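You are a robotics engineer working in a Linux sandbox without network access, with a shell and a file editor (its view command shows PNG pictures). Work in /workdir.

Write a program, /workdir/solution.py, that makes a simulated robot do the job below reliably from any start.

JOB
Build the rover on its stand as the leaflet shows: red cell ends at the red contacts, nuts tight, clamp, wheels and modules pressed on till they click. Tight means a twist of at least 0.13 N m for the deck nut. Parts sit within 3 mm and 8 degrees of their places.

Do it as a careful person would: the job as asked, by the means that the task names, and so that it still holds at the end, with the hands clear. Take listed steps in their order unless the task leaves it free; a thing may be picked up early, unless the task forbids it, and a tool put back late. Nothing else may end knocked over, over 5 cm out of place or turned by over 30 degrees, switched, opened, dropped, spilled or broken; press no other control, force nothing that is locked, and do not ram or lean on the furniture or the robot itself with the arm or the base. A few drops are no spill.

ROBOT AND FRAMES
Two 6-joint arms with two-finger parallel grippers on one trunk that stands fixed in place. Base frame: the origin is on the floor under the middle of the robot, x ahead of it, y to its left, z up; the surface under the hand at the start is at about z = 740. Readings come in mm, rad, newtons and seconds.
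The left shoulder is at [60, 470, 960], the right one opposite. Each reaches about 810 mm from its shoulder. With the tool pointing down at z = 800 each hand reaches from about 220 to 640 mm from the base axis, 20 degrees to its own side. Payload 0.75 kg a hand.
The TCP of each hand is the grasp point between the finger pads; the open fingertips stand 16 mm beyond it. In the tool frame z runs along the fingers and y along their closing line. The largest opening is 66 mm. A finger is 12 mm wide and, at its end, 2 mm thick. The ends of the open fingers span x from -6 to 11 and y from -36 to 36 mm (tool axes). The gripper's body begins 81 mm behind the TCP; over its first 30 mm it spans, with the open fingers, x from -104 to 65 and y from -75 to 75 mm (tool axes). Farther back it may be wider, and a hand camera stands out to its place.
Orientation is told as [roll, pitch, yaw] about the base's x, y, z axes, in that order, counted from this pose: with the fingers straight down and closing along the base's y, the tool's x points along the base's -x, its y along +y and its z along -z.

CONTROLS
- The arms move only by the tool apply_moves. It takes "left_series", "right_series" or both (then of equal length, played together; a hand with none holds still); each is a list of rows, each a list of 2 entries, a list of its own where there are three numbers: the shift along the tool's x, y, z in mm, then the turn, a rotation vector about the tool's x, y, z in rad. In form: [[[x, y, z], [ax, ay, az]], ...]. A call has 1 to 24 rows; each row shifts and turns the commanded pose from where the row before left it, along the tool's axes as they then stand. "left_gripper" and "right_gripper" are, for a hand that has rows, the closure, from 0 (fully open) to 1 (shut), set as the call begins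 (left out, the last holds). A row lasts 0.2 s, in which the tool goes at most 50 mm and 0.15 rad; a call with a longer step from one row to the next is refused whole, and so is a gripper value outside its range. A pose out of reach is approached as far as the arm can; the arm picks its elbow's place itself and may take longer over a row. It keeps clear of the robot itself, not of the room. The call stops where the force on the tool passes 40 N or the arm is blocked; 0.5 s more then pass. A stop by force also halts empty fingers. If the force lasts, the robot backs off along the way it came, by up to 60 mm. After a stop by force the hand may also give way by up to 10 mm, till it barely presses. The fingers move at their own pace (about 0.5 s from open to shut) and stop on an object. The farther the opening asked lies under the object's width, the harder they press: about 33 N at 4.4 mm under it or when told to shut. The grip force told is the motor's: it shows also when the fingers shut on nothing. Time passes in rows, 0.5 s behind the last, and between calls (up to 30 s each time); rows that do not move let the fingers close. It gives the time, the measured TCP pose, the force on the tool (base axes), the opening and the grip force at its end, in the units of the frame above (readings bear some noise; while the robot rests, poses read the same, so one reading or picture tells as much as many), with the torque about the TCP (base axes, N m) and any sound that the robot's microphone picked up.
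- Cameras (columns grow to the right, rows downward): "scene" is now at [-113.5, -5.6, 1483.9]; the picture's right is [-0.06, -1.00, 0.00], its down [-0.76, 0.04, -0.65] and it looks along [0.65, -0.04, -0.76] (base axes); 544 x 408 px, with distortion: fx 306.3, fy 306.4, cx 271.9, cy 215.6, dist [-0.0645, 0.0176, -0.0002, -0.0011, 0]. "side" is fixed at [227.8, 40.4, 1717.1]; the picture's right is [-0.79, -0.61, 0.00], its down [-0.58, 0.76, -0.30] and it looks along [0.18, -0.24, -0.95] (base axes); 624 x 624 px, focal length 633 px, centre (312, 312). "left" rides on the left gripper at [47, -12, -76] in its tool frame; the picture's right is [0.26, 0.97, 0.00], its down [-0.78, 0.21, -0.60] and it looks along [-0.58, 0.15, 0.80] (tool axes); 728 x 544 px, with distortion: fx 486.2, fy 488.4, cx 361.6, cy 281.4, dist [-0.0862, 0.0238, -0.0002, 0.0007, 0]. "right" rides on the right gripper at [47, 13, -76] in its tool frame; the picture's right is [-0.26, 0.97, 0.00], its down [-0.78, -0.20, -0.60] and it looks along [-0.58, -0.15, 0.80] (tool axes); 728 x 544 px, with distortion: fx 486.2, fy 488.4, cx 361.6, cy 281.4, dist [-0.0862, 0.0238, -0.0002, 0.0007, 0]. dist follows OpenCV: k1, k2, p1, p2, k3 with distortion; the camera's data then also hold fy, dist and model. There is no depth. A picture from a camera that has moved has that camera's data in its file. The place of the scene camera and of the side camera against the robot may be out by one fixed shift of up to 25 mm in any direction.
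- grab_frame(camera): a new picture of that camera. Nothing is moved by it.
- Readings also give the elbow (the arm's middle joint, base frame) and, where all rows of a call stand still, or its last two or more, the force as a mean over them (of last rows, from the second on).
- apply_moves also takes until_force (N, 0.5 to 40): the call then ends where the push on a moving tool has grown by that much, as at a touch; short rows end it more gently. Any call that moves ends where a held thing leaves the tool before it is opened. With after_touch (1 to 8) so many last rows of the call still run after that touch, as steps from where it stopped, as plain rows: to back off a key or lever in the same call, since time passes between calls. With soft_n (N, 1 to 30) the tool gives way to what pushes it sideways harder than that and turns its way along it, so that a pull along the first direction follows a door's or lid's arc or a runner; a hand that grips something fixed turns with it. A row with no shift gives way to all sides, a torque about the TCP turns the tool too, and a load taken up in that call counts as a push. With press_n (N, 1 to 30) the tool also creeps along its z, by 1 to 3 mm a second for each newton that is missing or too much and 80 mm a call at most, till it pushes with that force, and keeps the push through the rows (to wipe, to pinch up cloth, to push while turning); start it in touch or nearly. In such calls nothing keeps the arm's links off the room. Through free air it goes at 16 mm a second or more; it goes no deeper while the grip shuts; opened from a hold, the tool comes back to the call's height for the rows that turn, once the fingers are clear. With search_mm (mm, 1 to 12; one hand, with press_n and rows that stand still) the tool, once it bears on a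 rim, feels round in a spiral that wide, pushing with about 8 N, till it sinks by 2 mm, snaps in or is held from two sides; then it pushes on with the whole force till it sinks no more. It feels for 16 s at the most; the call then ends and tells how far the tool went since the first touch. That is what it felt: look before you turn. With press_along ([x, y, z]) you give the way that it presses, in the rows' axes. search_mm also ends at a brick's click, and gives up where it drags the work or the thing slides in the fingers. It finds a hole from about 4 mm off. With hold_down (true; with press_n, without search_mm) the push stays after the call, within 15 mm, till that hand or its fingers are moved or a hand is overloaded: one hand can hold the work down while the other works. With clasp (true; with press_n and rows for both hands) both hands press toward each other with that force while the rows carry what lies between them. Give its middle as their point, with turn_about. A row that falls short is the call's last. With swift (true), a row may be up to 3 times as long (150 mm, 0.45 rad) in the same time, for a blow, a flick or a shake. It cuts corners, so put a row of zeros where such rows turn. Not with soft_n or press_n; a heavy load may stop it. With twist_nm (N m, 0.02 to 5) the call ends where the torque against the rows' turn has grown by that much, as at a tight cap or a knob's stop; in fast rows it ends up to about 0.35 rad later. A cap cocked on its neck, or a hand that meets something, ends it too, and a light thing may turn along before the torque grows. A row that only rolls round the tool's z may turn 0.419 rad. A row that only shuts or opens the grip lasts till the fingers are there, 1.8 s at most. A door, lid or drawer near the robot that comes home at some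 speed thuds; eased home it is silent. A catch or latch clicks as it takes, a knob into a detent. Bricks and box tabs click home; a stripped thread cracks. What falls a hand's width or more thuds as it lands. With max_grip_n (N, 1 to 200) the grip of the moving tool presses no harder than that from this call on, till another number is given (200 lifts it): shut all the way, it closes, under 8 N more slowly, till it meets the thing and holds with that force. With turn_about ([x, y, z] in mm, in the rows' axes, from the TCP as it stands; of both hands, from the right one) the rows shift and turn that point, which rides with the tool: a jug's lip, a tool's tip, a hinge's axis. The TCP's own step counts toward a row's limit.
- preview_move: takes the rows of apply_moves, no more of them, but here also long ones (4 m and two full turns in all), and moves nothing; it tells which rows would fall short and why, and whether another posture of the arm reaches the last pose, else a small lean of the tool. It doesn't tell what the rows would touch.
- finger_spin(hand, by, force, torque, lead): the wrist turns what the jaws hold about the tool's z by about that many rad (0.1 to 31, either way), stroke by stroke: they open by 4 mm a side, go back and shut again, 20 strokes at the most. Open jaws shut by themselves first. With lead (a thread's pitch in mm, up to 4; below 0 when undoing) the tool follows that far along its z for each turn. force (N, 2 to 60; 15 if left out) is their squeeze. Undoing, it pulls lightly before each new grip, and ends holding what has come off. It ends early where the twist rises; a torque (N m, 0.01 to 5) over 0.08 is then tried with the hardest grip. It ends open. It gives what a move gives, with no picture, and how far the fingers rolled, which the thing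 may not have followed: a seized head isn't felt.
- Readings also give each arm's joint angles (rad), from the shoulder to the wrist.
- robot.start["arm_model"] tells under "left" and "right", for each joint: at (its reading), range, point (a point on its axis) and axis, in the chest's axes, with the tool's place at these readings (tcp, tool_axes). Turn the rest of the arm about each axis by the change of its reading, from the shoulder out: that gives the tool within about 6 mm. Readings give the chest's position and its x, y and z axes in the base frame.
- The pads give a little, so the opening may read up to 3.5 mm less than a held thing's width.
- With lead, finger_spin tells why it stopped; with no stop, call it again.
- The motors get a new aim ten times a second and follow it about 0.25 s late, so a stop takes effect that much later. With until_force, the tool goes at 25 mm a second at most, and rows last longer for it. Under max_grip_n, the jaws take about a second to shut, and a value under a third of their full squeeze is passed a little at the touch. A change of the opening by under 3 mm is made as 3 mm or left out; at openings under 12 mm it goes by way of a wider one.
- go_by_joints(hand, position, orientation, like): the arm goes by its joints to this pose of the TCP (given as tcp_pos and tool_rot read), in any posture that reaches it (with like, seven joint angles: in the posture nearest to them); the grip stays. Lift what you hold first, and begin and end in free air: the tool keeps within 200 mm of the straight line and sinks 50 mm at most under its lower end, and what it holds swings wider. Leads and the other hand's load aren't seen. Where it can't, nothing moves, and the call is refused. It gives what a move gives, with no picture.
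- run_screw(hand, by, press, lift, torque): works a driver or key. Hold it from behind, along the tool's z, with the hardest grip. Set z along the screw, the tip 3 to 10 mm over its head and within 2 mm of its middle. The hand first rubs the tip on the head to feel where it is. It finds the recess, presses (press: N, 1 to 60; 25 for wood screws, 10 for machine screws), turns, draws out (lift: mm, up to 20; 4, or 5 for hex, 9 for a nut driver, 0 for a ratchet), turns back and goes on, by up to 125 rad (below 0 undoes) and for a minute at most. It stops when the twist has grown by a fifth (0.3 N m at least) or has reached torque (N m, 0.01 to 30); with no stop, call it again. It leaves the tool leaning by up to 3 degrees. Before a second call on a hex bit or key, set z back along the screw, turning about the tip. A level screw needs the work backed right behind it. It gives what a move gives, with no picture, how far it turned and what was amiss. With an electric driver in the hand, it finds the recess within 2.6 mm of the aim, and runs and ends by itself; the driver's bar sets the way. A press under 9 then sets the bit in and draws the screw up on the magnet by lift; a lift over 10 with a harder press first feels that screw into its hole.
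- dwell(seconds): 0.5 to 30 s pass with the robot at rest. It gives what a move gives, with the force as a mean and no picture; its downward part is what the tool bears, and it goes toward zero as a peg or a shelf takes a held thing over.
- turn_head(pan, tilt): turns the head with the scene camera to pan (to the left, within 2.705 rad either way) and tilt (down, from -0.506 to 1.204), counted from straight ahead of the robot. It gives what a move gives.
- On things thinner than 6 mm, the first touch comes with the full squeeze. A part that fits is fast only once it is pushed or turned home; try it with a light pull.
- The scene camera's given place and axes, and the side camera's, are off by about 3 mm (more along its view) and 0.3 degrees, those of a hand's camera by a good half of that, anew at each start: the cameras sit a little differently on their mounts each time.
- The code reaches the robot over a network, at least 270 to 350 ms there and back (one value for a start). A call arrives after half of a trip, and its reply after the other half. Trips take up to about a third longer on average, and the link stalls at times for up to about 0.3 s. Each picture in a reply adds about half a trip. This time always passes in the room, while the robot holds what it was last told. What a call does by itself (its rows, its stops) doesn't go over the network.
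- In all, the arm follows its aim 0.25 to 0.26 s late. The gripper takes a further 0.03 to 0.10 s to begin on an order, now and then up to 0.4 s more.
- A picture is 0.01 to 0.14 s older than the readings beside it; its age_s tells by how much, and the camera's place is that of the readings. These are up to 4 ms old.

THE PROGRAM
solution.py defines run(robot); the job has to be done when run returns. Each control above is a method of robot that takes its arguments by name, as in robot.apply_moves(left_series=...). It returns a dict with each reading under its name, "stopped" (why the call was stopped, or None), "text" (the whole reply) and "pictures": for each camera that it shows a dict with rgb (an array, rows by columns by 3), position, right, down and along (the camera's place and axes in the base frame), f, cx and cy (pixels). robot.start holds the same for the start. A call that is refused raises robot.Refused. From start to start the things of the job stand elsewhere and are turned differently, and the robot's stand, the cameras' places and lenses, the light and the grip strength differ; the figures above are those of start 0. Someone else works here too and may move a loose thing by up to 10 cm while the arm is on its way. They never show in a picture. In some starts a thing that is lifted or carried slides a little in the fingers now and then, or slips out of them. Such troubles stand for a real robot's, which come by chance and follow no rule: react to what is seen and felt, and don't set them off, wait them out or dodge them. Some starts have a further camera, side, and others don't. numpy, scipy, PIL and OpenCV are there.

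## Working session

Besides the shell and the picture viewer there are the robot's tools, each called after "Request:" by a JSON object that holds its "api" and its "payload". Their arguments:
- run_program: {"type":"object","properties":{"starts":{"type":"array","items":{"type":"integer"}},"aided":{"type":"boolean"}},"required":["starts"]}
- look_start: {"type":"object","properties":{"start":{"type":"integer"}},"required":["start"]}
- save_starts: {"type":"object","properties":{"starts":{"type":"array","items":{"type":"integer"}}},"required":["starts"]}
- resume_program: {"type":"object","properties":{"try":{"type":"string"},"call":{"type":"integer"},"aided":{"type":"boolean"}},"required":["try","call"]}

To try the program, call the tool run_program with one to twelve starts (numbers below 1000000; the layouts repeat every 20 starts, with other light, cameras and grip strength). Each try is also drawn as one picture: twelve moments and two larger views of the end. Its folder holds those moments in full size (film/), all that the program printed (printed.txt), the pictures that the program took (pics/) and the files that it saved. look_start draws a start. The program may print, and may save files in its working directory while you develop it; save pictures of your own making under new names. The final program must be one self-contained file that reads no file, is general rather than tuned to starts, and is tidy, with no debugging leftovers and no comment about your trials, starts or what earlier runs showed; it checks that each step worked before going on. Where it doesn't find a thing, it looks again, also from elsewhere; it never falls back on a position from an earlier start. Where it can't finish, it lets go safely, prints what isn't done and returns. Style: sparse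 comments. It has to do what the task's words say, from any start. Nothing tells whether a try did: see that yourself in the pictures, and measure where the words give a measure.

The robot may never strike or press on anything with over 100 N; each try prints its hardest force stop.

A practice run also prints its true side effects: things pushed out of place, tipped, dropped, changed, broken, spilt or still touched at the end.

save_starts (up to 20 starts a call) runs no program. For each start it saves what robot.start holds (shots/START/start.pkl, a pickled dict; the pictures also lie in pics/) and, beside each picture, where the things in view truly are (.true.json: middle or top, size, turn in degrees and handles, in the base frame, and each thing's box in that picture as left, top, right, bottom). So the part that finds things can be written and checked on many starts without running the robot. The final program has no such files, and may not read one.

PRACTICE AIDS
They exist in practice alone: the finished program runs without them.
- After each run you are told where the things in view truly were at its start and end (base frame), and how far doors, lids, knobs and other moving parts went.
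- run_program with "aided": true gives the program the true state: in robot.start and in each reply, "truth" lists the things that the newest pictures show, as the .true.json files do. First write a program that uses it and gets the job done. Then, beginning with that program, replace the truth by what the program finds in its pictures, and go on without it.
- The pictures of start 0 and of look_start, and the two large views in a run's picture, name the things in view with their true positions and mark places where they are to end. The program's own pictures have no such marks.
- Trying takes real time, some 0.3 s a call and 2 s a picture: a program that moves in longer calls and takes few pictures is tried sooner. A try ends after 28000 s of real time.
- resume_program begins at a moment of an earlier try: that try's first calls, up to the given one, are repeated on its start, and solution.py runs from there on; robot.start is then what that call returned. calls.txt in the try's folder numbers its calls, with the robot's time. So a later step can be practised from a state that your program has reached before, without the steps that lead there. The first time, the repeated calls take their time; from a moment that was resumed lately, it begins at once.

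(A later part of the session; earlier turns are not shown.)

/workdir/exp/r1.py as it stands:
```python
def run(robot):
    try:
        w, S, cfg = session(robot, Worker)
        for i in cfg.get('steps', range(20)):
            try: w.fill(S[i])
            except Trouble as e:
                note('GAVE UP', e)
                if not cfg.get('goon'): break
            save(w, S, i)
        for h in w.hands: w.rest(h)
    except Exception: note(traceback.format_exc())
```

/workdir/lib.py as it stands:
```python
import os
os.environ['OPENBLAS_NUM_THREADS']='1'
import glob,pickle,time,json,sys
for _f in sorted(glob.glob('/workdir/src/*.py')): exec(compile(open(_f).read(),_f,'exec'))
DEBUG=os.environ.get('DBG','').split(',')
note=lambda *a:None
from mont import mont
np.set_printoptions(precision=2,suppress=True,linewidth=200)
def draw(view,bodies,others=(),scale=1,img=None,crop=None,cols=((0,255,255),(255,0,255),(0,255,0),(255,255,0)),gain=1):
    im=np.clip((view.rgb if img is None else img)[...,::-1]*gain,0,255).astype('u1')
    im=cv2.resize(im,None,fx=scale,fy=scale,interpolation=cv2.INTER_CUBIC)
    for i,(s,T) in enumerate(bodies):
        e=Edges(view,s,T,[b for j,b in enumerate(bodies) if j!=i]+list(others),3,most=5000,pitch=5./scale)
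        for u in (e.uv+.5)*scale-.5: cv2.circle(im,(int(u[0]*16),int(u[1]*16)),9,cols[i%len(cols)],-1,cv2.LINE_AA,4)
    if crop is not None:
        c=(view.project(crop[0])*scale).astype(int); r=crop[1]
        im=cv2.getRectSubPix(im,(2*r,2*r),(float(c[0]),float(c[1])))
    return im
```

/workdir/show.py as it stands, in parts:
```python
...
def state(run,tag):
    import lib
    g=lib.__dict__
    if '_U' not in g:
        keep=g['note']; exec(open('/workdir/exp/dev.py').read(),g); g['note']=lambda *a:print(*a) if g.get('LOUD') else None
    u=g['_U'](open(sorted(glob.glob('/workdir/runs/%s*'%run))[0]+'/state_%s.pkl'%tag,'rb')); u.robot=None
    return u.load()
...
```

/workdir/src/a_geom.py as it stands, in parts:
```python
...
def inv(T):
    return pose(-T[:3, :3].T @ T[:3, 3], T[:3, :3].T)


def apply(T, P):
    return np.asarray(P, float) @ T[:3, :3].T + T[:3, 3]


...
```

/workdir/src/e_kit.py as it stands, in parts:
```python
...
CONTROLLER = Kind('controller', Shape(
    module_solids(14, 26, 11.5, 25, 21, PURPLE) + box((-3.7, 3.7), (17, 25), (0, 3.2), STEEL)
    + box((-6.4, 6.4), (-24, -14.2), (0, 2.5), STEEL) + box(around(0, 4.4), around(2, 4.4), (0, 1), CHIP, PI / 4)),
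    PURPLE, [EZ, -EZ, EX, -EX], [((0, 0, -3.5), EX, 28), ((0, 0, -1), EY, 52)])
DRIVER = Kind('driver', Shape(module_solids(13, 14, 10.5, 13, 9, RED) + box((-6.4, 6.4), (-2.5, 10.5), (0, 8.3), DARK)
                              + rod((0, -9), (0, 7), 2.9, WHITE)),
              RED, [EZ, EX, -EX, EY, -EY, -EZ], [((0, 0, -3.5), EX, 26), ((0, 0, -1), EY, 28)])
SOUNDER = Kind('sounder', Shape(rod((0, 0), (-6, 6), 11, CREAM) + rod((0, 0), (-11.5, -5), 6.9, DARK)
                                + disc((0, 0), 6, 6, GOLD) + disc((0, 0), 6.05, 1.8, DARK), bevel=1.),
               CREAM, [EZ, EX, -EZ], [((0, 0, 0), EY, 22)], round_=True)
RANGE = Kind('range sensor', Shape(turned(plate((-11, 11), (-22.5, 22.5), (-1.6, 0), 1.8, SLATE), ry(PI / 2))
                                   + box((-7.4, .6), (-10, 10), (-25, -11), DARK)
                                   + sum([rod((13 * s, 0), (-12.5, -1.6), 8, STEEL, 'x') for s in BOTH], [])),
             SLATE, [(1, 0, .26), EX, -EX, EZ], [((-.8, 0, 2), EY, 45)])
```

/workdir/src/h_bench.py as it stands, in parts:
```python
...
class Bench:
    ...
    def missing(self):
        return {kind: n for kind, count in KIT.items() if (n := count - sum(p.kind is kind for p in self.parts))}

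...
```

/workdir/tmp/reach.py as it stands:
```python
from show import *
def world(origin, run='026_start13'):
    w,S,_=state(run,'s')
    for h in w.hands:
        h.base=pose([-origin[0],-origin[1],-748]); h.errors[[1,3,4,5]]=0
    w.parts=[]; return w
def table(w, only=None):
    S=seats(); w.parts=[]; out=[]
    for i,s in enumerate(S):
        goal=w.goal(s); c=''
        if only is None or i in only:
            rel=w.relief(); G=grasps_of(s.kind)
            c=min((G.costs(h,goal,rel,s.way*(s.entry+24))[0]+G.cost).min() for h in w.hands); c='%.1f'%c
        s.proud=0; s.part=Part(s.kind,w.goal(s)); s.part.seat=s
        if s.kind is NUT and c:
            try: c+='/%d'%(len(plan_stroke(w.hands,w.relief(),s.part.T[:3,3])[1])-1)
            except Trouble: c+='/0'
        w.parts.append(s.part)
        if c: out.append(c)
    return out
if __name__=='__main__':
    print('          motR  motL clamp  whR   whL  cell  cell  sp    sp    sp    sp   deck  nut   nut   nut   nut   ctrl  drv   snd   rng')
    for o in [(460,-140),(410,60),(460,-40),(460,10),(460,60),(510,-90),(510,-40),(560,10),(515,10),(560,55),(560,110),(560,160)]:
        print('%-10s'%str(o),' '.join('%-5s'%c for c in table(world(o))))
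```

Request:
{"api": "run_program", "payload": {"starts": [4,6,7,8,10,12,14,15,16,17,18,19], "aided": true}}

```text
start 4: the program ran to its end; ended at 142 s after 65 calls; force stops 0; side effects: none; picture: runs/027_start4/film.png
truly, at the start (base frame, mm): gear motor middle [446.0, 9.0, 759.0], turned 167.0 degrees; rover cell middle [526.0, 10.0, 757.0], turned 7.0 degrees; gear motor middle [446.0, -289.0, 759.0], turned 13.0 degrees; rover cell middle [566.0, 10.0, 757.0], turned -173.0 degrees; deck spacer middle [575.0, -411.0, 765.0], turned -119.0 degrees; deck spacer middle [510.0, -545.0, 757.0], turned -134.0 degrees; deck spacer middle [499.0, -327.0, 765.0], turned -128.0 degrees; deck spacer middle [427.0, -473.0, 765.0], turned -62.0 degrees; rover deck middle [483.0, 135.0, 772.0], turned -90.0 degrees; rover wheel middle [372.0, 2.0, 774.0], turned 71.0 degrees; rover wheel middle [372.0, -282.0, 774.0], turned 111.0 degrees; motor clamp middle [560.0, -305.0, 753.0], turned -90.0 degrees; deck nut middle [412.0, -350.0, 754.0], turned -90.0 degrees; deck nut middle [429.0, -556.0, 746.0], turned 88.0 degrees; deck nut middle [364.0, -350.0, 754.0], turned -90.0 degrees; deck nut middle [335.0, -475.0, 754.0], turned 80.0 degrees
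truly, at the end (base frame, mm): gear motor middle [446.0, 9.0, 759.0], turned 167.0 degrees; rover cell middle [526.0, 10.0, 757.0], turned 7.0 degrees; gear motor middle [446.0, -289.0, 759.0], turned 13.0 degrees; rover cell middle [566.0, 10.0, 757.0], turned -173.0 degrees; deck spacer middle [575.0, -411.0, 765.0], turned -119.0 degrees; deck spacer middle [510.0, -545.0, 757.0], turned -134.0 degrees; deck spacer middle [499.0, -327.0, 765.0], turned -128.0 degrees; deck spacer middle [427.0, -473.0, 765.0], turned -62.0 degrees; rover deck middle [483.0, 135.0, 772.0], turned -90.0 degrees; rover wheel middle [372.0, 2.0, 774.0], turned 71.0 degrees; rover wheel middle [372.0, -282.0, 774.0], turned 111.0 degrees; motor clamp middle [560.0, -305.0, 753.0], turned -90.0 degrees; deck nut middle [412.0, -350.0, 754.0], turned -90.0 degrees; deck nut middle [429.0, -556.0, 746.0], turned 88.0 degrees; deck nut middle [364.0, -350.0, 754.0], turned -90.0 degrees; deck nut middle [335.0, -475.0, 754.0], turned 80.0 degrees

start 6: the program ran to its end; ended at 108 s after 45 calls; force stops 0; side effects: none; picture: runs/027_start6/film.png
truly, at the start (base frame, mm): gear motor middle [496.0, 59.0, 759.0], turned 167.0 degrees; rover cell middle [576.0, 60.0, 757.0], turned 11.0 degrees; gear motor middle [496.0, -239.0, 759.0], turned 13.0 degrees; rover cell middle [616.0, 60.0, 757.0], turned -169.0 degrees; deck spacer middle [593.0, -367.0, 765.0], turned -63.0 degrees; deck spacer middle [494.0, -358.0, 765.0], turned -5.0 degrees; deck spacer middle [520.0, -305.0, 765.0], turned -90.0 degrees; deck spacer middle [465.0, -504.0, 757.0], turned -91.0 degrees; rover deck middle [533.0, 185.0, 772.0], turned -90.0 degrees; rover wheel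 middle [422.0, 52.0, 774.0], turned 76.0 degrees; rover wheel middle [422.0, -232.0, 774.0], turned 105.0 degrees; motor clamp middle [531.0, -178.0, 753.0], turned -10.0 degrees; deck nut middle [462.0, -300.0, 754.0], turned -90.0 degrees; deck nut middle [462.0, -350.0, 754.0], turned -90.0 degrees; deck nut middle [391.0, -294.0, 754.0], turned -173.0 degrees; deck nut middle [401.0, -362.0, 754.0], turned -2.0 degrees
truly, at the end (base frame, mm): gear motor middle [496.0, 59.0, 759.0], turned 167.0 degrees; rover cell middle [576.0, 60.0, 757.0], turned 11.0 degrees; gear motor middle [496.0, -239.0, 759.0], turned 13.0 degrees; rover cell middle [616.0, 60.0, 757.0], turned -169.0 degrees; deck spacer middle [593.0, -367.0, 765.0], turned -63.0 degrees; deck spacer middle [494.0, -358.0, 765.0], turned -5.0 degrees; deck spacer middle [520.0, -305.0, 765.0], turned -90.0 degrees; deck spacer middle [465.0, -504.0, 757.0], turned -91.0 degrees; rover deck middle [533.0, 185.0, 772.0], turned -90.0 degrees; rover wheel middle [422.0, 52.0, 774.0], turned 76.0 degrees; rover wheel middle [422.0, -232.0, 774.0], turned 105.0 degrees; motor clamp middle [531.0, -178.0, 753.0], turned -10.0 degrees; deck nut middle [462.0, -300.0, 754.0], turned -90.0 degrees; deck nut middle [462.0, -350.0, 754.0], turned -90.0 degrees; deck nut middle [391.0, -294.0, 754.0], turned -173.0 degrees; deck nut middle [401.0, -362.0, 754.0], turned -2.0 degrees

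start 7: the program ran to its end; ended at 100 s after 39 calls; force stops 0; side effects: none; picture: runs/027_start7/film.png
truly, at the start (base frame, mm): gear motor middle [396.0, 109.0, 759.0], turned 167.0 degrees; rover cell middle [476.0, 110.0, 757.0], turned -2.0 degrees; gear motor middle [396.0, -189.0, 759.0], turned 13.0 degrees; rover cell middle [516.0, 110.0, 757.0], turned 178.0 degrees; deck spacer middle [526.0, -302.0, 765.0], turned 131.0 degrees; deck spacer middle [389.0, -378.0, 765.0], turned 84.0 degrees; deck spacer middle [414.0, -268.0, 765.0], turned 27.0 degrees; deck spacer middle [343.0, -384.0, 765.0], turned -55.0 degrees; rover deck middle [433.0, 235.0, 772.0], turned -90.0 degrees; rover wheel middle [322.0, 102.0, 774.0], turned 74.0 degrees; rover wheel middle [322.0, -182.0, 774.0], turned 106.0 degrees; motor clamp middle [521.0, -169.0, 753.0], turned -107.0 degrees; deck nut middle [380.0, -278.0, 754.0], turned 2.0 degrees; deck nut middle [380.0, -342.0, 754.0], turned -137.0 degrees; deck nut middle [292.0, -247.0, 754.0], turned 36.0 degrees; deck nut middle [314.0, -300.0, 754.0], turned -90.0 degrees
truly, at the end (base frame, mm): gear motor middle [396.0, 109.0, 759.0], turned 167.0 degrees; rover cell middle [476.0, 110.0, 757.0], turned -2.0 degrees; gear motor middle [396.0, -189.0, 759.0], turned 13.0 degrees; rover cell middle [516.0, 110.0, 757.0], turned 178.0 degrees; deck spacer middle [526.0, -302.0, 765.0], turned 131.0 degrees; deck spacer middle [389.0, -378.0, 765.0], turned 84.0 degrees; deck spacer middle [414.0, -268.0, 765.0], turned 27.0 degrees; deck spacer middle [343.0, -384.0, 765.0], turned -55.0 degrees; rover deck middle [433.0, 235.0, 772.0], turned -90.0 degrees; rover wheel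 middle [322.0, 102.0, 774.0], turned 74.0 degrees; rover wheel middle [322.0, -182.0, 774.0], turned 106.0 degrees; motor clamp middle [521.0, -169.0, 753.0], turned -107.0 degrees; deck nut middle [380.0, -278.0, 754.0], turned 2.0 degrees; deck nut middle [380.0, -342.0, 754.0], turned -137.0 degrees; deck nut middle [292.0, -247.0, 754.0], turned 36.0 degrees; deck nut middle [314.0, -300.0, 754.0], turned -90.0 degrees

start 8: the program ran to its end; ended at 104 s after 41 calls; force stops 0; side effects: none; picture: runs/027_start8/film.png
truly, at the start (base frame, mm): gear motor middle [446.0, 9.0, 759.0], turned 167.0 degrees; rover cell middle [526.0, 10.0, 757.0], turned 8.0 degrees; gear motor middle [446.0, -289.0, 759.0], turned 13.0 degrees; rover cell middle [566.0, 10.0, 757.0], turned -172.0 degrees; deck spacer middle [558.0, -407.0, 765.0], turned 36.0 degrees; deck spacer middle [473.0, -498.0, 757.0], turned -23.0 degrees; deck spacer middle [470.0, -355.0, 765.0], turned -90.0 degrees; deck spacer middle [435.0, -471.0, 765.0], turned -18.0 degrees; rover deck middle [483.0, 135.0, 772.0], turned -90.0 degrees; rover wheel middle [372.0, 2.0, 774.0], turned 72.0 degrees; rover wheel middle [372.0, -282.0, 774.0], turned 109.0 degrees; motor clamp middle [562.0, -290.0, 753.0], turned 76.0 degrees; deck nut middle [423.0, -354.0, 754.0], turned 100.0 degrees; deck nut middle [412.0, -400.0, 754.0], turned -90.0 degrees; deck nut middle [364.0, -350.0, 754.0], turned -90.0 degrees; deck nut middle [336.0, -451.0, 754.0], turned 148.0 degrees
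truly, at the end (base frame, mm): gear motor middle [446.0, 9.0, 759.0], turned 167.0 degrees; rover cell middle [526.0, 10.0, 757.0], turned 8.0 degrees; gear motor middle [446.0, -289.0, 759.0], turned 13.0 degrees; rover cell middle [566.0, 10.0, 757.0], turned -172.0 degrees; deck spacer middle [558.0, -407.0, 765.0], turned 36.0 degrees; deck spacer middle [473.0, -498.0, 757.0], turned -23.0 degrees; deck spacer middle [470.0, -355.0, 765.0], turned -90.0 degrees; deck spacer middle [435.0, -471.0, 765.0], turned -18.0 degrees; rover deck middle [483.0, 135.0, 772.0], turned -90.0 degrees; rover wheel middle [372.0, 2.0, 774.0], turned 72.0 degrees; rover wheel middle [372.0, -282.0, 774.0], turned 109.0 degrees; motor clamp middle [562.0, -290.0, 753.0], turned 76.0 degrees; deck nut middle [423.0, -354.0, 754.0], turned 100.0 degrees; deck nut middle [412.0, -400.0, 754.0], turned -90.0 degrees; deck nut middle [364.0, -350.0, 754.0], turned -90.0 degrees; deck nut middle [336.0, -451.0, 754.0], turned 148.0 degrees

start 10: the program ran to its end; ended at 105 s after 41 calls; force stops 0; side effects: none; picture: runs/027_start10/film.png
truly, at the start (base frame, mm): gear motor middle [546.0, 159.0, 759.0], turned 167.0 degrees; rover cell middle [626.0, 160.0, 757.0], turned 9.0 degrees; gear motor middle [546.0, -139.0, 759.0], turned 13.0 degrees; rover cell middle [666.0, 160.0, 757.0], turned -171.0 degrees; deck spacer middle [667.0, -251.0, 765.0], turned 25.0 degrees; deck spacer middle [604.0, -348.0, 757.0], turned 156.0 degrees; deck spacer middle [455.0, -183.0, 765.0], turned 124.0 degrees; deck spacer middle [520.0, -312.0, 765.0], turned 27.0 degrees; rover deck middle [583.0, 285.0, 772.0], turned -90.0 degrees; rover wheel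 middle [472.0, 152.0, 774.0], turned 77.0 degrees; rover wheel middle [472.0, -132.0, 774.0], turned 104.0 degrees; motor clamp middle [633.0, -105.0, 753.0], turned -132.0 degrees; deck nut middle [514.0, -189.0, 754.0], turned 77.0 degrees; deck nut middle [525.0, -265.0, 754.0], turned 165.0 degrees; deck nut middle [472.0, -233.0, 754.0], turned -55.0 degrees; deck nut middle [449.0, -328.0, 754.0], turned -44.0 degrees
truly, at the end (base frame, mm): gear motor middle [546.0, 159.0, 759.0], turned 167.0 degrees; rover cell middle [626.0, 160.0, 757.0], turned 9.0 degrees; gear motor middle [546.0, -139.0, 759.0], turned 13.0 degrees; rover cell middle [666.0, 160.0, 757.0], turned -171.0 degrees; deck spacer middle [667.0, -251.0, 765.0], turned 25.0 degrees; deck spacer middle [604.0, -348.0, 757.0], turned 156.0 degrees; deck spacer middle [455.0, -183.0, 765.0], turned 124.0 degrees; deck spacer middle [520.0, -312.0, 765.0], turned 27.0 degrees; rover deck middle [583.0, 285.0, 772.0], turned -90.0 degrees; rover wheel middle [472.0, 152.0, 774.0], turned 77.0 degrees; rover wheel middle [472.0, -132.0, 774.0], turned 104.0 degrees; motor clamp middle [633.0, -105.0, 753.0], turned -132.0 degrees; deck nut middle [514.0, -189.0, 754.0], turned 77.0 degrees; deck nut middle [525.0, -265.0, 754.0], turned 165.0 degrees; deck nut middle [472.0, -233.0, 754.0], turned -55.0 degrees; deck nut middle [449.0, -328.0, 754.0], turned -44.0 degrees

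start 12: the program ran to its end; ended at 93 s after 41 calls; force stops 0; side effects: none; picture: runs/027_start12/film.png
truly, at the start (base frame, mm): gear motor middle [446.0, 59.0, 759.0], turned 167.0 degrees; rover cell middle [526.0, 60.0, 757.0], turned 18.0 degrees; gear motor middle [446.0, -239.0, 759.0], turned 12.0 degrees; rover cell middle [566.0, 60.0, 757.0], turned -162.0 degrees; deck spacer middle [543.0, -285.0, 765.0], turned -22.0 degrees; deck spacer middle [434.0, -460.0, 757.0], turned 107.0 degrees; deck spacer middle [326.0, -320.0, 765.0], turned -90.0 degrees; deck spacer middle [507.0, -424.0, 765.0], turned 143.0 degrees; rover deck middle [483.0, 185.0, 772.0], turned -90.0 degrees; rover wheel middle [372.0, 52.0, 774.0], turned 81.0 degrees; rover wheel middle [372.0, -232.0, 774.0], turned 100.0 degrees; motor clamp middle [430.0, -175.0, 753.0], turned -6.0 degrees; deck nut middle [412.0, -300.0, 754.0], turned -90.0 degrees; deck nut middle [412.0, -350.0, 754.0], turned -90.0 degrees; deck nut middle [364.0, -300.0, 754.0], turned -90.0 degrees; deck nut middle [364.0, -387.0, 754.0], turned -91.0 degrees
truly, at the end (base frame, mm): gear motor middle [446.0, 59.0, 759.0], turned 167.0 degrees; rover cell middle [526.0, 60.0, 757.0], turned 18.0 degrees; gear motor middle [446.0, -239.0, 759.0], turned 12.0 degrees; rover cell middle [566.0, 60.0, 757.0], turned -162.0 degrees; deck spacer middle [543.0, -285.0, 765.0], turned -22.0 degrees; deck spacer middle [434.0, -460.0, 757.0], turned 107.0 degrees; deck spacer middle [326.0, -320.0, 765.0], turned -90.0 degrees; deck spacer middle [507.0, -424.0, 765.0], turned 143.0 degrees; rover deck middle [483.0, 185.0, 772.0], turned -90.0 degrees; rover wheel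 middle [372.0, 52.0, 774.0], turned 81.0 degrees; rover wheel middle [372.0, -232.0, 774.0], turned 100.0 degrees; motor clamp middle [430.0, -175.0, 753.0], turned -6.0 degrees; deck nut middle [412.0, -300.0, 754.0], turned -90.0 degrees; deck nut middle [412.0, -350.0, 754.0], turned -90.0 degrees; deck nut middle [364.0, -300.0, 754.0], turned -90.0 degrees; deck nut middle [364.0, -387.0, 754.0], turned -91.0 degrees

start 14: the program ran to its end; ended at 144 s after 68 calls; force stops 0; side effects: none; picture: runs/027_start14/film.png
truly, at the start (base frame, mm): gear motor middle [446.0, 209.0, 759.0], turned 167.0 degrees; rover cell middle [526.0, 210.0, 757.0], turned 8.0 degrees; gear motor middle [446.0, -89.0, 759.0], turned 13.0 degrees; rover cell middle [566.0, 210.0, 757.0], turned -172.0 degrees; deck spacer middle [512.0, -155.0, 765.0], turned -90.0 degrees; deck spacer middle [387.0, -241.0, 765.0], turned -83.0 degrees; deck spacer middle [556.0, -202.0, 765.0], turned -157.0 degrees; deck spacer middle [431.0, -351.0, 757.0], turned 93.0 degrees; rover deck middle [483.0, 335.0, 772.0], turned -90.0 degrees; rover wheel middle [372.0, 202.0, 774.0], turned 74.0 degrees; rover wheel middle [372.0, -82.0, 774.0], turned 107.0 degrees; motor clamp middle [537.0, -65.0, 753.0], turned 110.0 degrees; deck nut middle [412.0, -150.0, 754.0], turned -90.0 degrees; deck nut middle [425.0, -268.0, 754.0], turned -170.0 degrees; deck nut middle [330.0, -152.0, 754.0], turned -13.0 degrees; deck nut middle [364.0, -200.0, 754.0], turned -90.0 degrees
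truly, at the end (base frame, mm): gear motor middle [446.0, 209.0, 759.0], turned 167.0 degrees; rover cell middle [526.0, 210.0, 757.0], turned 8.0 degrees; gear motor middle [446.0, -89.0, 759.0], turned 13.0 degrees; rover cell middle [566.0, 210.0, 757.0], turned -172.0 degrees; deck spacer middle [512.0, -155.0, 765.0], turned -90.0 degrees; deck spacer middle [387.0, -241.0, 765.0], turned -83.0 degrees; deck spacer middle [556.0, -202.0, 765.0], turned -157.0 degrees; deck spacer middle [431.0, -351.0, 757.0], turned 93.0 degrees; rover deck middle [483.0, 335.0, 772.0], turned -90.0 degrees; rover wheel middle [372.0, 202.0, 774.0], turned 74.0 degrees; rover wheel middle [372.0, -82.0, 774.0], turned 107.0 degrees; motor clamp middle [537.0, -65.0, 753.0], turned 110.0 degrees; deck nut middle [412.0, -150.0, 754.0], turned -90.0 degrees; deck nut middle [425.0, -268.0, 754.0], turned -170.0 degrees; deck nut middle [330.0, -152.0, 754.0], turned -13.0 degrees; deck nut middle [364.0, -200.0, 754.0], turned -90.0 degrees

start 15: the program ran to its end; ended at 102 s after 41 calls; force stops 0; side effects: none; picture: runs/027_start15/film.png
truly, at the start (base frame, mm): gear motor middle [396.0, 109.0, 759.0], turned 167.0 degrees; rover cell middle [476.0, 110.0, 757.0], turned 0.0 degrees; gear motor middle [396.0, -189.0, 759.0], turned 13.0 degrees; rover cell middle [516.0, 110.0, 757.0], turned 180.0 degrees; deck spacer middle [510.0, -311.0, 765.0], turned 13.0 degrees; deck spacer middle [299.0, -354.0, 765.0], turned 105.0 degrees; deck spacer middle [440.0, -239.0, 765.0], turned 66.0 degrees; deck spacer middle [458.0, -351.0, 765.0], turned 144.0 degrees; rover deck middle [433.0, 235.0, 772.0], turned -90.0 degrees; rover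 wheel middle [322.0, 102.0, 774.0], turned 71.0 degrees; rover wheel middle [322.0, -182.0, 774.0], turned 109.0 degrees; motor clamp middle [532.0, -205.0, 753.0], turned 99.0 degrees; deck nut middle [362.0, -250.0, 754.0], turned -90.0 degrees; deck nut middle [396.0, -293.0, 754.0], turned -111.0 degrees; deck nut middle [305.0, -222.0, 754.0], turned -59.0 degrees; deck nut middle [303.0, -313.0, 754.0], turned 118.0 degrees
truly, at the end (base frame, mm): gear motor middle [396.0, 109.0, 759.0], turned 167.0 degrees; rover cell middle [476.0, 110.0, 757.0], turned 0.0 degrees; gear motor middle [396.0, -189.0, 759.0], turned 13.0 degrees; rover cell middle [516.0, 110.0, 757.0], turned 180.0 degrees; deck spacer middle [510.0, -311.0, 765.0], turned 13.0 degrees; deck spacer middle [299.0, -354.0, 765.0], turned 105.0 degrees; deck spacer middle [440.0, -239.0, 765.0], turned 66.0 degrees; deck spacer middle [458.0, -351.0, 765.0], turned 144.0 degrees; rover deck middle [433.0, 235.0, 772.0], turned -90.0 degrees; rover wheel middle [322.0, 102.0, 774.0], turned 71.0 degrees; rover wheel middle [322.0, -182.0, 774.0], turned 109.0 degrees; motor clamp middle [532.0, -205.0, 753.0], turned 99.0 degrees; deck nut middle [362.0, -250.0, 754.0], turned -90.0 degrees; deck nut middle [396.0, -293.0, 754.0], turned -111.0 degrees; deck nut middle [305.0, -222.0, 754.0], turned -59.0 degrees; deck nut middle [303.0, -313.0, 754.0], turned 118.0 degrees

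start 16: the program ran to its end; ended at 98 s after 41 calls; force stops 0; side effects: none; picture: runs/027_start16/film.png
truly, at the start (base frame, mm): gear motor middle [446.0, 159.0, 759.0], turned 167.0 degrees; rover cell middle [526.0, 160.0, 757.0], turned 5.0 degrees; gear motor middle [446.0, -139.0, 759.0], turned 13.0 degrees; rover cell middle [566.0, 160.0, 757.0], turned -175.0 degrees; deck spacer middle [502.0, -230.0, 765.0], turned -48.0 degrees; deck spacer middle [535.0, -245.0, 765.0], turned 0.0 degrees; deck spacer middle [571.0, -267.0, 765.0], turned 164.0 degrees; deck spacer middle [469.0, -389.0, 757.0], turned 7.0 degrees; rover deck middle [483.0, 285.0, 772.0], turned -90.0 degrees; rover wheel middle [372.0, 152.0, 774.0], turned 66.0 degrees; rover wheel middle [372.0, -132.0, 774.0], turned 116.0 degrees; motor clamp middle [560.0, -155.0, 753.0], turned -90.0 degrees; deck nut middle [412.0, -200.0, 754.0], turned -90.0 degrees; deck nut middle [414.0, -282.0, 754.0], turned 145.0 degrees; deck nut middle [362.0, -186.0, 754.0], turned -136.0 degrees; deck nut middle [349.0, -267.0, 754.0], turned 1.0 degrees
truly, at the end (base frame, mm): gear motor middle [446.0, 159.0, 759.0], turned 167.0 degrees; rover cell middle [526.0, 160.0, 757.0], turned 5.0 degrees; gear motor middle [446.0, -139.0, 759.0], turned 13.0 degrees; rover cell middle [566.0, 160.0, 757.0], turned -175.0 degrees; deck spacer middle [502.0, -230.0, 765.0], turned -48.0 degrees; deck spacer middle [535.0, -245.0, 765.0], turned 0.0 degrees; deck spacer middle [571.0, -267.0, 765.0], turned 164.0 degrees; deck spacer middle [469.0, -389.0, 757.0], turned 7.0 degrees; rover deck middle [483.0, 285.0, 772.0], turned -90.0 degrees; rover wheel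 middle [372.0, 152.0, 774.0], turned 66.0 degrees; rover wheel middle [372.0, -132.0, 774.0], turned 116.0 degrees; motor clamp middle [560.0, -155.0, 753.0], turned -90.0 degrees; deck nut middle [412.0, -200.0, 754.0], turned -90.0 degrees; deck nut middle [414.0, -282.0, 754.0], turned 145.0 degrees; deck nut middle [362.0, -186.0, 754.0], turned -136.0 degrees; deck nut middle [349.0, -267.0, 754.0], turned 1.0 degrees

start 17: the program ran to its end; ended at 148 s after 67 calls; force stops 0; side effects: none; picture: runs/027_start17/film.png
truly, at the start (base frame, mm): gear motor middle [446.0, 9.0, 759.0], turned 167.0 degrees; rover cell middle [526.0, 10.0, 757.0], turned 7.0 degrees; gear motor middle [446.0, -289.0, 759.0], turned 13.0 degrees; rover cell middle [566.0, 10.0, 757.0], turned -173.0 degrees; deck spacer middle [546.0, -414.0, 765.0], turned -121.0 degrees; deck spacer middle [375.0, -474.0, 765.0], turned -40.0 degrees; deck spacer middle [504.0, -374.0, 765.0], turned 51.0 degrees; deck spacer middle [428.0, -542.0, 757.0], turned 162.0 degrees; rover deck middle [483.0, 135.0, 772.0], turned -90.0 degrees; rover wheel middle [372.0, 2.0, 774.0], turned 74.0 degrees; rover wheel middle [372.0, -282.0, 774.0], turned 108.0 degrees; motor clamp middle [548.0, -270.0, 753.0], turned 17.0 degrees; deck nut middle [412.0, -350.0, 754.0], turned -90.0 degrees; deck nut middle [445.0, -404.0, 754.0], turned -23.0 degrees; deck nut middle [341.0, -350.0, 754.0], turned -13.0 degrees; deck nut middle [333.0, -440.0, 754.0], turned -109.0 degrees
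truly, at the end (base frame, mm): gear motor middle [446.0, 9.0, 759.0], turned 167.0 degrees; rover cell middle [526.0, 10.0, 757.0], turned 7.0 degrees; gear motor middle [446.0, -289.0, 759.0], turned 13.0 degrees; rover cell middle [566.0, 10.0, 757.0], turned -173.0 degrees; deck spacer middle [546.0, -414.0, 765.0], turned -121.0 degrees; deck spacer middle [375.0, -474.0, 765.0], turned -40.0 degrees; deck spacer middle [504.0, -374.0, 765.0], turned 51.0 degrees; deck spacer middle [428.0, -542.0, 757.0], turned 162.0 degrees; rover deck middle [483.0, 135.0, 772.0], turned -90.0 degrees; rover wheel middle [372.0, 2.0, 774.0], turned 74.0 degrees; rover wheel middle [372.0, -282.0, 774.0], turned 108.0 degrees; motor clamp middle [548.0, -270.0, 753.0], turned 17.0 degrees; deck nut middle [412.0, -350.0, 754.0], turned -90.0 degrees; deck nut middle [445.0, -404.0, 754.0], turned -23.0 degrees; deck nut middle [341.0, -350.0, 754.0], turned -13.0 degrees; deck nut middle [333.0, -440.0, 754.0], turned -109.0 degrees

start 18: the program ran to its end; ended at 119 s after 47 calls; force stops 0; side effects: none; picture: runs/027_start18/film.png
truly, at the start (base frame, mm): gear motor middle [546.0, 159.0, 759.0], turned 167.0 degrees; rover cell middle [626.0, 160.0, 757.0], turned 13.0 degrees; gear motor middle [546.0, -139.0, 759.0], turned 13.0 degrees; rover cell middle [666.0, 160.0, 757.0], turned -167.0 degrees; deck spacer middle [549.0, -204.0, 765.0], turned 166.0 degrees; deck spacer middle [509.0, -303.0, 765.0], turned 92.0 degrees; deck spacer middle [584.0, -180.0, 765.0], turned 8.0 degrees; deck spacer middle [533.0, -365.0, 746.0], turned -179.0 degrees; rover deck middle [583.0, 285.0, 772.0], turned -90.0 degrees; rover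 wheel middle [472.0, 152.0, 774.0], turned 78.0 degrees; rover wheel middle [472.0, -132.0, 774.0], turned 103.0 degrees; motor clamp middle [669.0, -122.0, 753.0], turned 103.0 degrees; deck nut middle [512.0, -200.0, 754.0], turned -90.0 degrees; deck nut middle [512.0, -250.0, 754.0], turned -90.0 degrees; deck nut middle [464.0, -200.0, 754.0], turned -90.0 degrees; deck nut middle [464.0, -250.0, 754.0], turned -90.0 degrees
truly, at the end (base frame, mm): gear motor middle [546.0, 159.0, 759.0], turned 167.0 degrees; rover cell middle [626.0, 160.0, 757.0], turned 13.0 degrees; gear motor middle [546.0, -139.0, 759.0], turned 13.0 degrees; rover cell middle [666.0, 160.0, 757.0], turned -167.0 degrees; deck spacer middle [549.0, -204.0, 765.0], turned 166.0 degrees; deck spacer middle [509.0, -303.0, 765.0], turned 92.0 degrees; deck spacer middle [584.0, -180.0, 765.0], turned 8.0 degrees; deck spacer middle [533.0, -365.0, 746.0], turned -179.0 degrees; rover deck middle [583.0, 285.0, 772.0], turned -90.0 degrees; rover wheel middle [472.0, 152.0, 774.0], turned 78.0 degrees; rover wheel middle [472.0, -132.0, 774.0], turned 103.0 degrees; motor clamp middle [669.0, -122.0, 753.0], turned 103.0 degrees; deck nut middle [512.0, -200.0, 754.0], turned -90.0 degrees; deck nut middle [512.0, -250.0, 754.0], turned -90.0 degrees; deck nut middle [464.0, -200.0, 754.0], turned -90.0 degrees; deck nut middle [464.0, -250.0, 754.0], turned -90.0 degrees

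start 19: the program ran to its end; ended at 97 s after 41 calls; force stops 0; side effects: none; picture: runs/027_start19/film.png
truly, at the start (base frame, mm): gear motor middle [446.0, 109.0, 759.0], turned 167.0 degrees; rover cell middle [526.0, 110.0, 757.0], turned 9.0 degrees; gear motor middle [446.0, -189.0, 759.0], turned 13.0 degrees; rover cell middle [566.0, 110.0, 757.0], turned -171.0 degrees; deck spacer middle [563.0, -345.0, 765.0], turned 55.0 degrees; deck spacer middle [419.0, -397.0, 757.0], turned 45.0 degrees; deck spacer middle [575.0, -297.0, 765.0], turned -31.0 degrees; deck spacer middle [479.0, -443.0, 757.0], turned -158.0 degrees; rover deck middle [483.0, 235.0, 772.0], turned -90.0 degrees; rover wheel middle [372.0, 102.0, 774.0], turned 67.0 degrees; rover wheel middle [372.0, -182.0, 774.0], turned 116.0 degrees; motor clamp middle [530.0, -180.0, 753.0], turned -70.0 degrees; deck nut middle [435.0, -248.0, 754.0], turned 3.0 degrees; deck nut middle [470.0, -397.0, 750.0], turned -12.0 degrees; deck nut middle [375.0, -247.0, 754.0], turned -15.0 degrees; deck nut middle [380.0, -399.0, 748.0], turned 78.0 degrees
truly, at the end (base frame, mm): gear motor middle [446.0, 109.0, 759.0], turned 167.0 degrees; rover cell middle [526.0, 110.0, 757.0], turned 9.0 degrees; gear motor middle [446.0, -189.0, 759.0], turned 13.0 degrees; rover cell middle [566.0, 110.0, 757.0], turned -171.0 degrees; deck spacer middle [563.0, -345.0, 765.0], turned 55.0 degrees; deck spacer middle [419.0, -397.0, 757.0], turned 45.0 degrees; deck spacer middle [575.0, -297.0, 765.0], turned -31.0 degrees; deck spacer middle [479.0, -443.0, 757.0], turned -158.0 degrees; rover deck middle [483.0, 235.0, 772.0], turned -90.0 degrees; rover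 wheel middle [372.0, 102.0, 774.0], turned 67.0 degrees; rover wheel middle [372.0, -182.0, 774.0], turned 116.0 degrees; motor clamp middle [530.0, -180.0, 753.0], turned -70.0 degrees; deck nut middle [435.0, -248.0, 754.0], turned 3.0 degrees; deck nut middle [470.0, -397.0, 750.0], turned -12.0 degrees; deck nut middle [375.0, -247.0, 754.0], turned -15.0 degrees; deck nut middle [380.0, -399.0, 748.0], turned 78.0 degrees
```

```bash
cd /workdir
awk '{if($4>m)m=$4}END{print "max used",m}' tmp/mem.log
cat > tmp/sv.py <<'E'
from show import *
RUNS={int(d.split('start')[1]):d.split('/')[-1] for d in sorted(glob.glob('/workdir/runs/02[67]_*'))}
if __name__=='__main__':
  for k in sorted(RUNS):
    w,S,n=state(RUNS[k],'s'); o=inv(w.hands[0].base)[:2,3]
    f=lambda p:'%s(%d,%d|%s %.2f)'%(p.kind.name[:3],*p.T[:2,3],'%.1f %.1f'%(p.T[2,0],p.T[2,2]),p.merit)
    print(k,n,o.round(),[m.name for m in w.missing()],' '.join(f(p) for p in w.parts if p.kind in (CONTROLLER,DRIVER,SOUNDER,RANGE) or p.merit<.45 or apply(p.T,p.kind.shape.hull)[:,0].min()<-140))
E
./py tmp/sv.py
```

```text
max used 2782
0 35 [ 458. -147.] [] con(-125,326|-0.0 1.0 0.86) dri(-122,196|0.0 1.0 0.89) ran(67,-283|1.0 0.0 0.91) sou(130,-264|-0.0 1.0 0.47) spa(-154,-200|1.0 -0.0 0.62)
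1 63 [409. -35.] [] con(-126,271|-0.0 1.0 0.89) dri(-101,215|-0.0 1.0 1.02) ran(48,-286|1.0 -0.0 0.81) sou(149,-311|1.0 0.0 0.77)
2 37 [514. -88.] [] con(-143,360|-0.3 0.9 0.96) dri(-100,215|-0.0 1.0 0.93) ran(-31,-433|1.0 -0.0 0.46) sou(129,-322|-0.0 1.0 0.71)
3 60 [417.  64.] [] con(-128,361|-0.3 0.9 1.08) dri(-131,182|-0.0 1.0 0.82) ran(-76,-371|0.9 0.3 0.83) sou(157,-366|1.0 0.0 1.04)
4 63 [ 465. -136.] [] con(-132,282|-0.0 1.0 0.87) dri(-101,215|0.0 1.0 0.92) ran(44,-294|1.0 0.0 0.79) sou(127,-348|-0.0 1.0 0.60)
5 37 [463. -36.] [] con(-124,292|0.0 1.0 0.95) dri(-120,219|-0.0 1.0 0.98) ran(33,-414|1.0 -0.0 0.64) sou(149,-297|1.0 -0.0 0.88)
6 43 [517. -88.] [] con(-98,364|0.1 1.0 1.07) dri(-118,185|0.0 1.0 0.98) ran(-64,-323|1.0 0.0 0.82) sou(152,-321|1.0 0.0 0.81)
7 37 [410. -36.] [] con(-130,358|-0.3 0.9 0.89) dri(-112,183|0.0 1.0 0.96) ran(31,-339|1.0 0.0 0.76) sou(110,-371|1.0 0.0 0.59)
8 39 [ 470. -143.] [] con(-115,349|-0.0 1.0 0.97) dri(-105,206|0.0 1.0 0.91) ran(69,-369|0.9 0.3 0.70) sou(116,-321|0.0 1.0 0.62)
10 39 [553.   8.] [] con(-164,274|0.0 1.0 0.95) dri(-101,215|-0.0 1.0 0.99) ran(-5,-423|1.0 -0.0 0.66) sou(91,-312|0.0 1.0 0.47)
12 39 [465. -91.] [] con(-128,306|0.0 1.0 0.89) dri(-123,196|-0.0 1.0 0.83) ran(-23,-310|1.0 -0.0 0.78) sou(172,-332|0.0 1.0 0.78) spa(-135,-230|-0.0 1.0 0.92)
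13 45 [505. -47.] [] con(-151,332|0.1 1.0 0.98) dri(-134,194|0.0 1.0 0.90) ran(-23,-439|1.0 -0.0 0.52) sou(94,-371|1.0 0.0 0.75)
14 66 [456.  51.] [] con(-97,329|0.0 1.0 0.96) dri(-126,208|-0.0 1.0 0.90) ran(1,-254|1.0 -0.0 1.00) sou(90,-312|0.0 1.0 0.75) nut(-131,-212|0.0 1.0 0.73)
15 39 [413. -29.] [] con(1,422|0.0 1.0 0.86) dri(-122,183|-0.0 1.0 0.97) ran(37,-387|1.0 0.0 0.79) sou(85,-321|-0.0 1.0 0.67)
16 39 [460.  11.] [] con(-133,351|-0.3 0.9 0.94) dri(-94,227|-0.0 1.0 0.85) ran(50,-357|0.9 0.4 0.78) sou(91,-312|0.0 1.0 0.76)
17 65 [ 459. -142.] [] con(-138,357|0.3 0.9 0.92) dri(-91,205|-0.0 1.0 0.93) ran(70,-413|1.0 0.0 0.68) sou(89,-347|-0.0 1.0 0.74)
18 45 [562.  11.] [] con(-134,321|0.3 0.9 0.91) dri(-101,230|0.0 1.0 0.92) ran(-5,-299|1.0 0.0 0.77) sou(149,-271|1.0 0.0 0.70)
19 39 [460. -44.] [] con(-164,269|-0.0 1.0 0.95) dri(-132,193|-0.0 1.0 0.82) ran(-79,-306|1.0 0.0 0.55) sou(-145,-288|0.1 1.0 0.83)
```

```bash
cd /workdir && ls && wc -l src/*.py exp/dev.py exp/r1.py && cat exp/cfg.json
```

```text
ba.py
build.py
cal.py
exp
lib.py
models.py
mont.py
o.sh
parts.py
pics
py
runs
shots
show.py
solution.py
src
start0
sub.py
tmp
   132 src/a_geom.py
   153 src/b_shape.py
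   236 src/c_vision.py
   233 src/d_arm.py
   162 src/e_kit.py
   303 src/f_world.py
   249 src/g_plan.py
   201 src/h_bench.py
   435 src/i_work.py
    58 exp/dev.py
    11 exp/r1.py
  2173 total
{"steps":[]}
```

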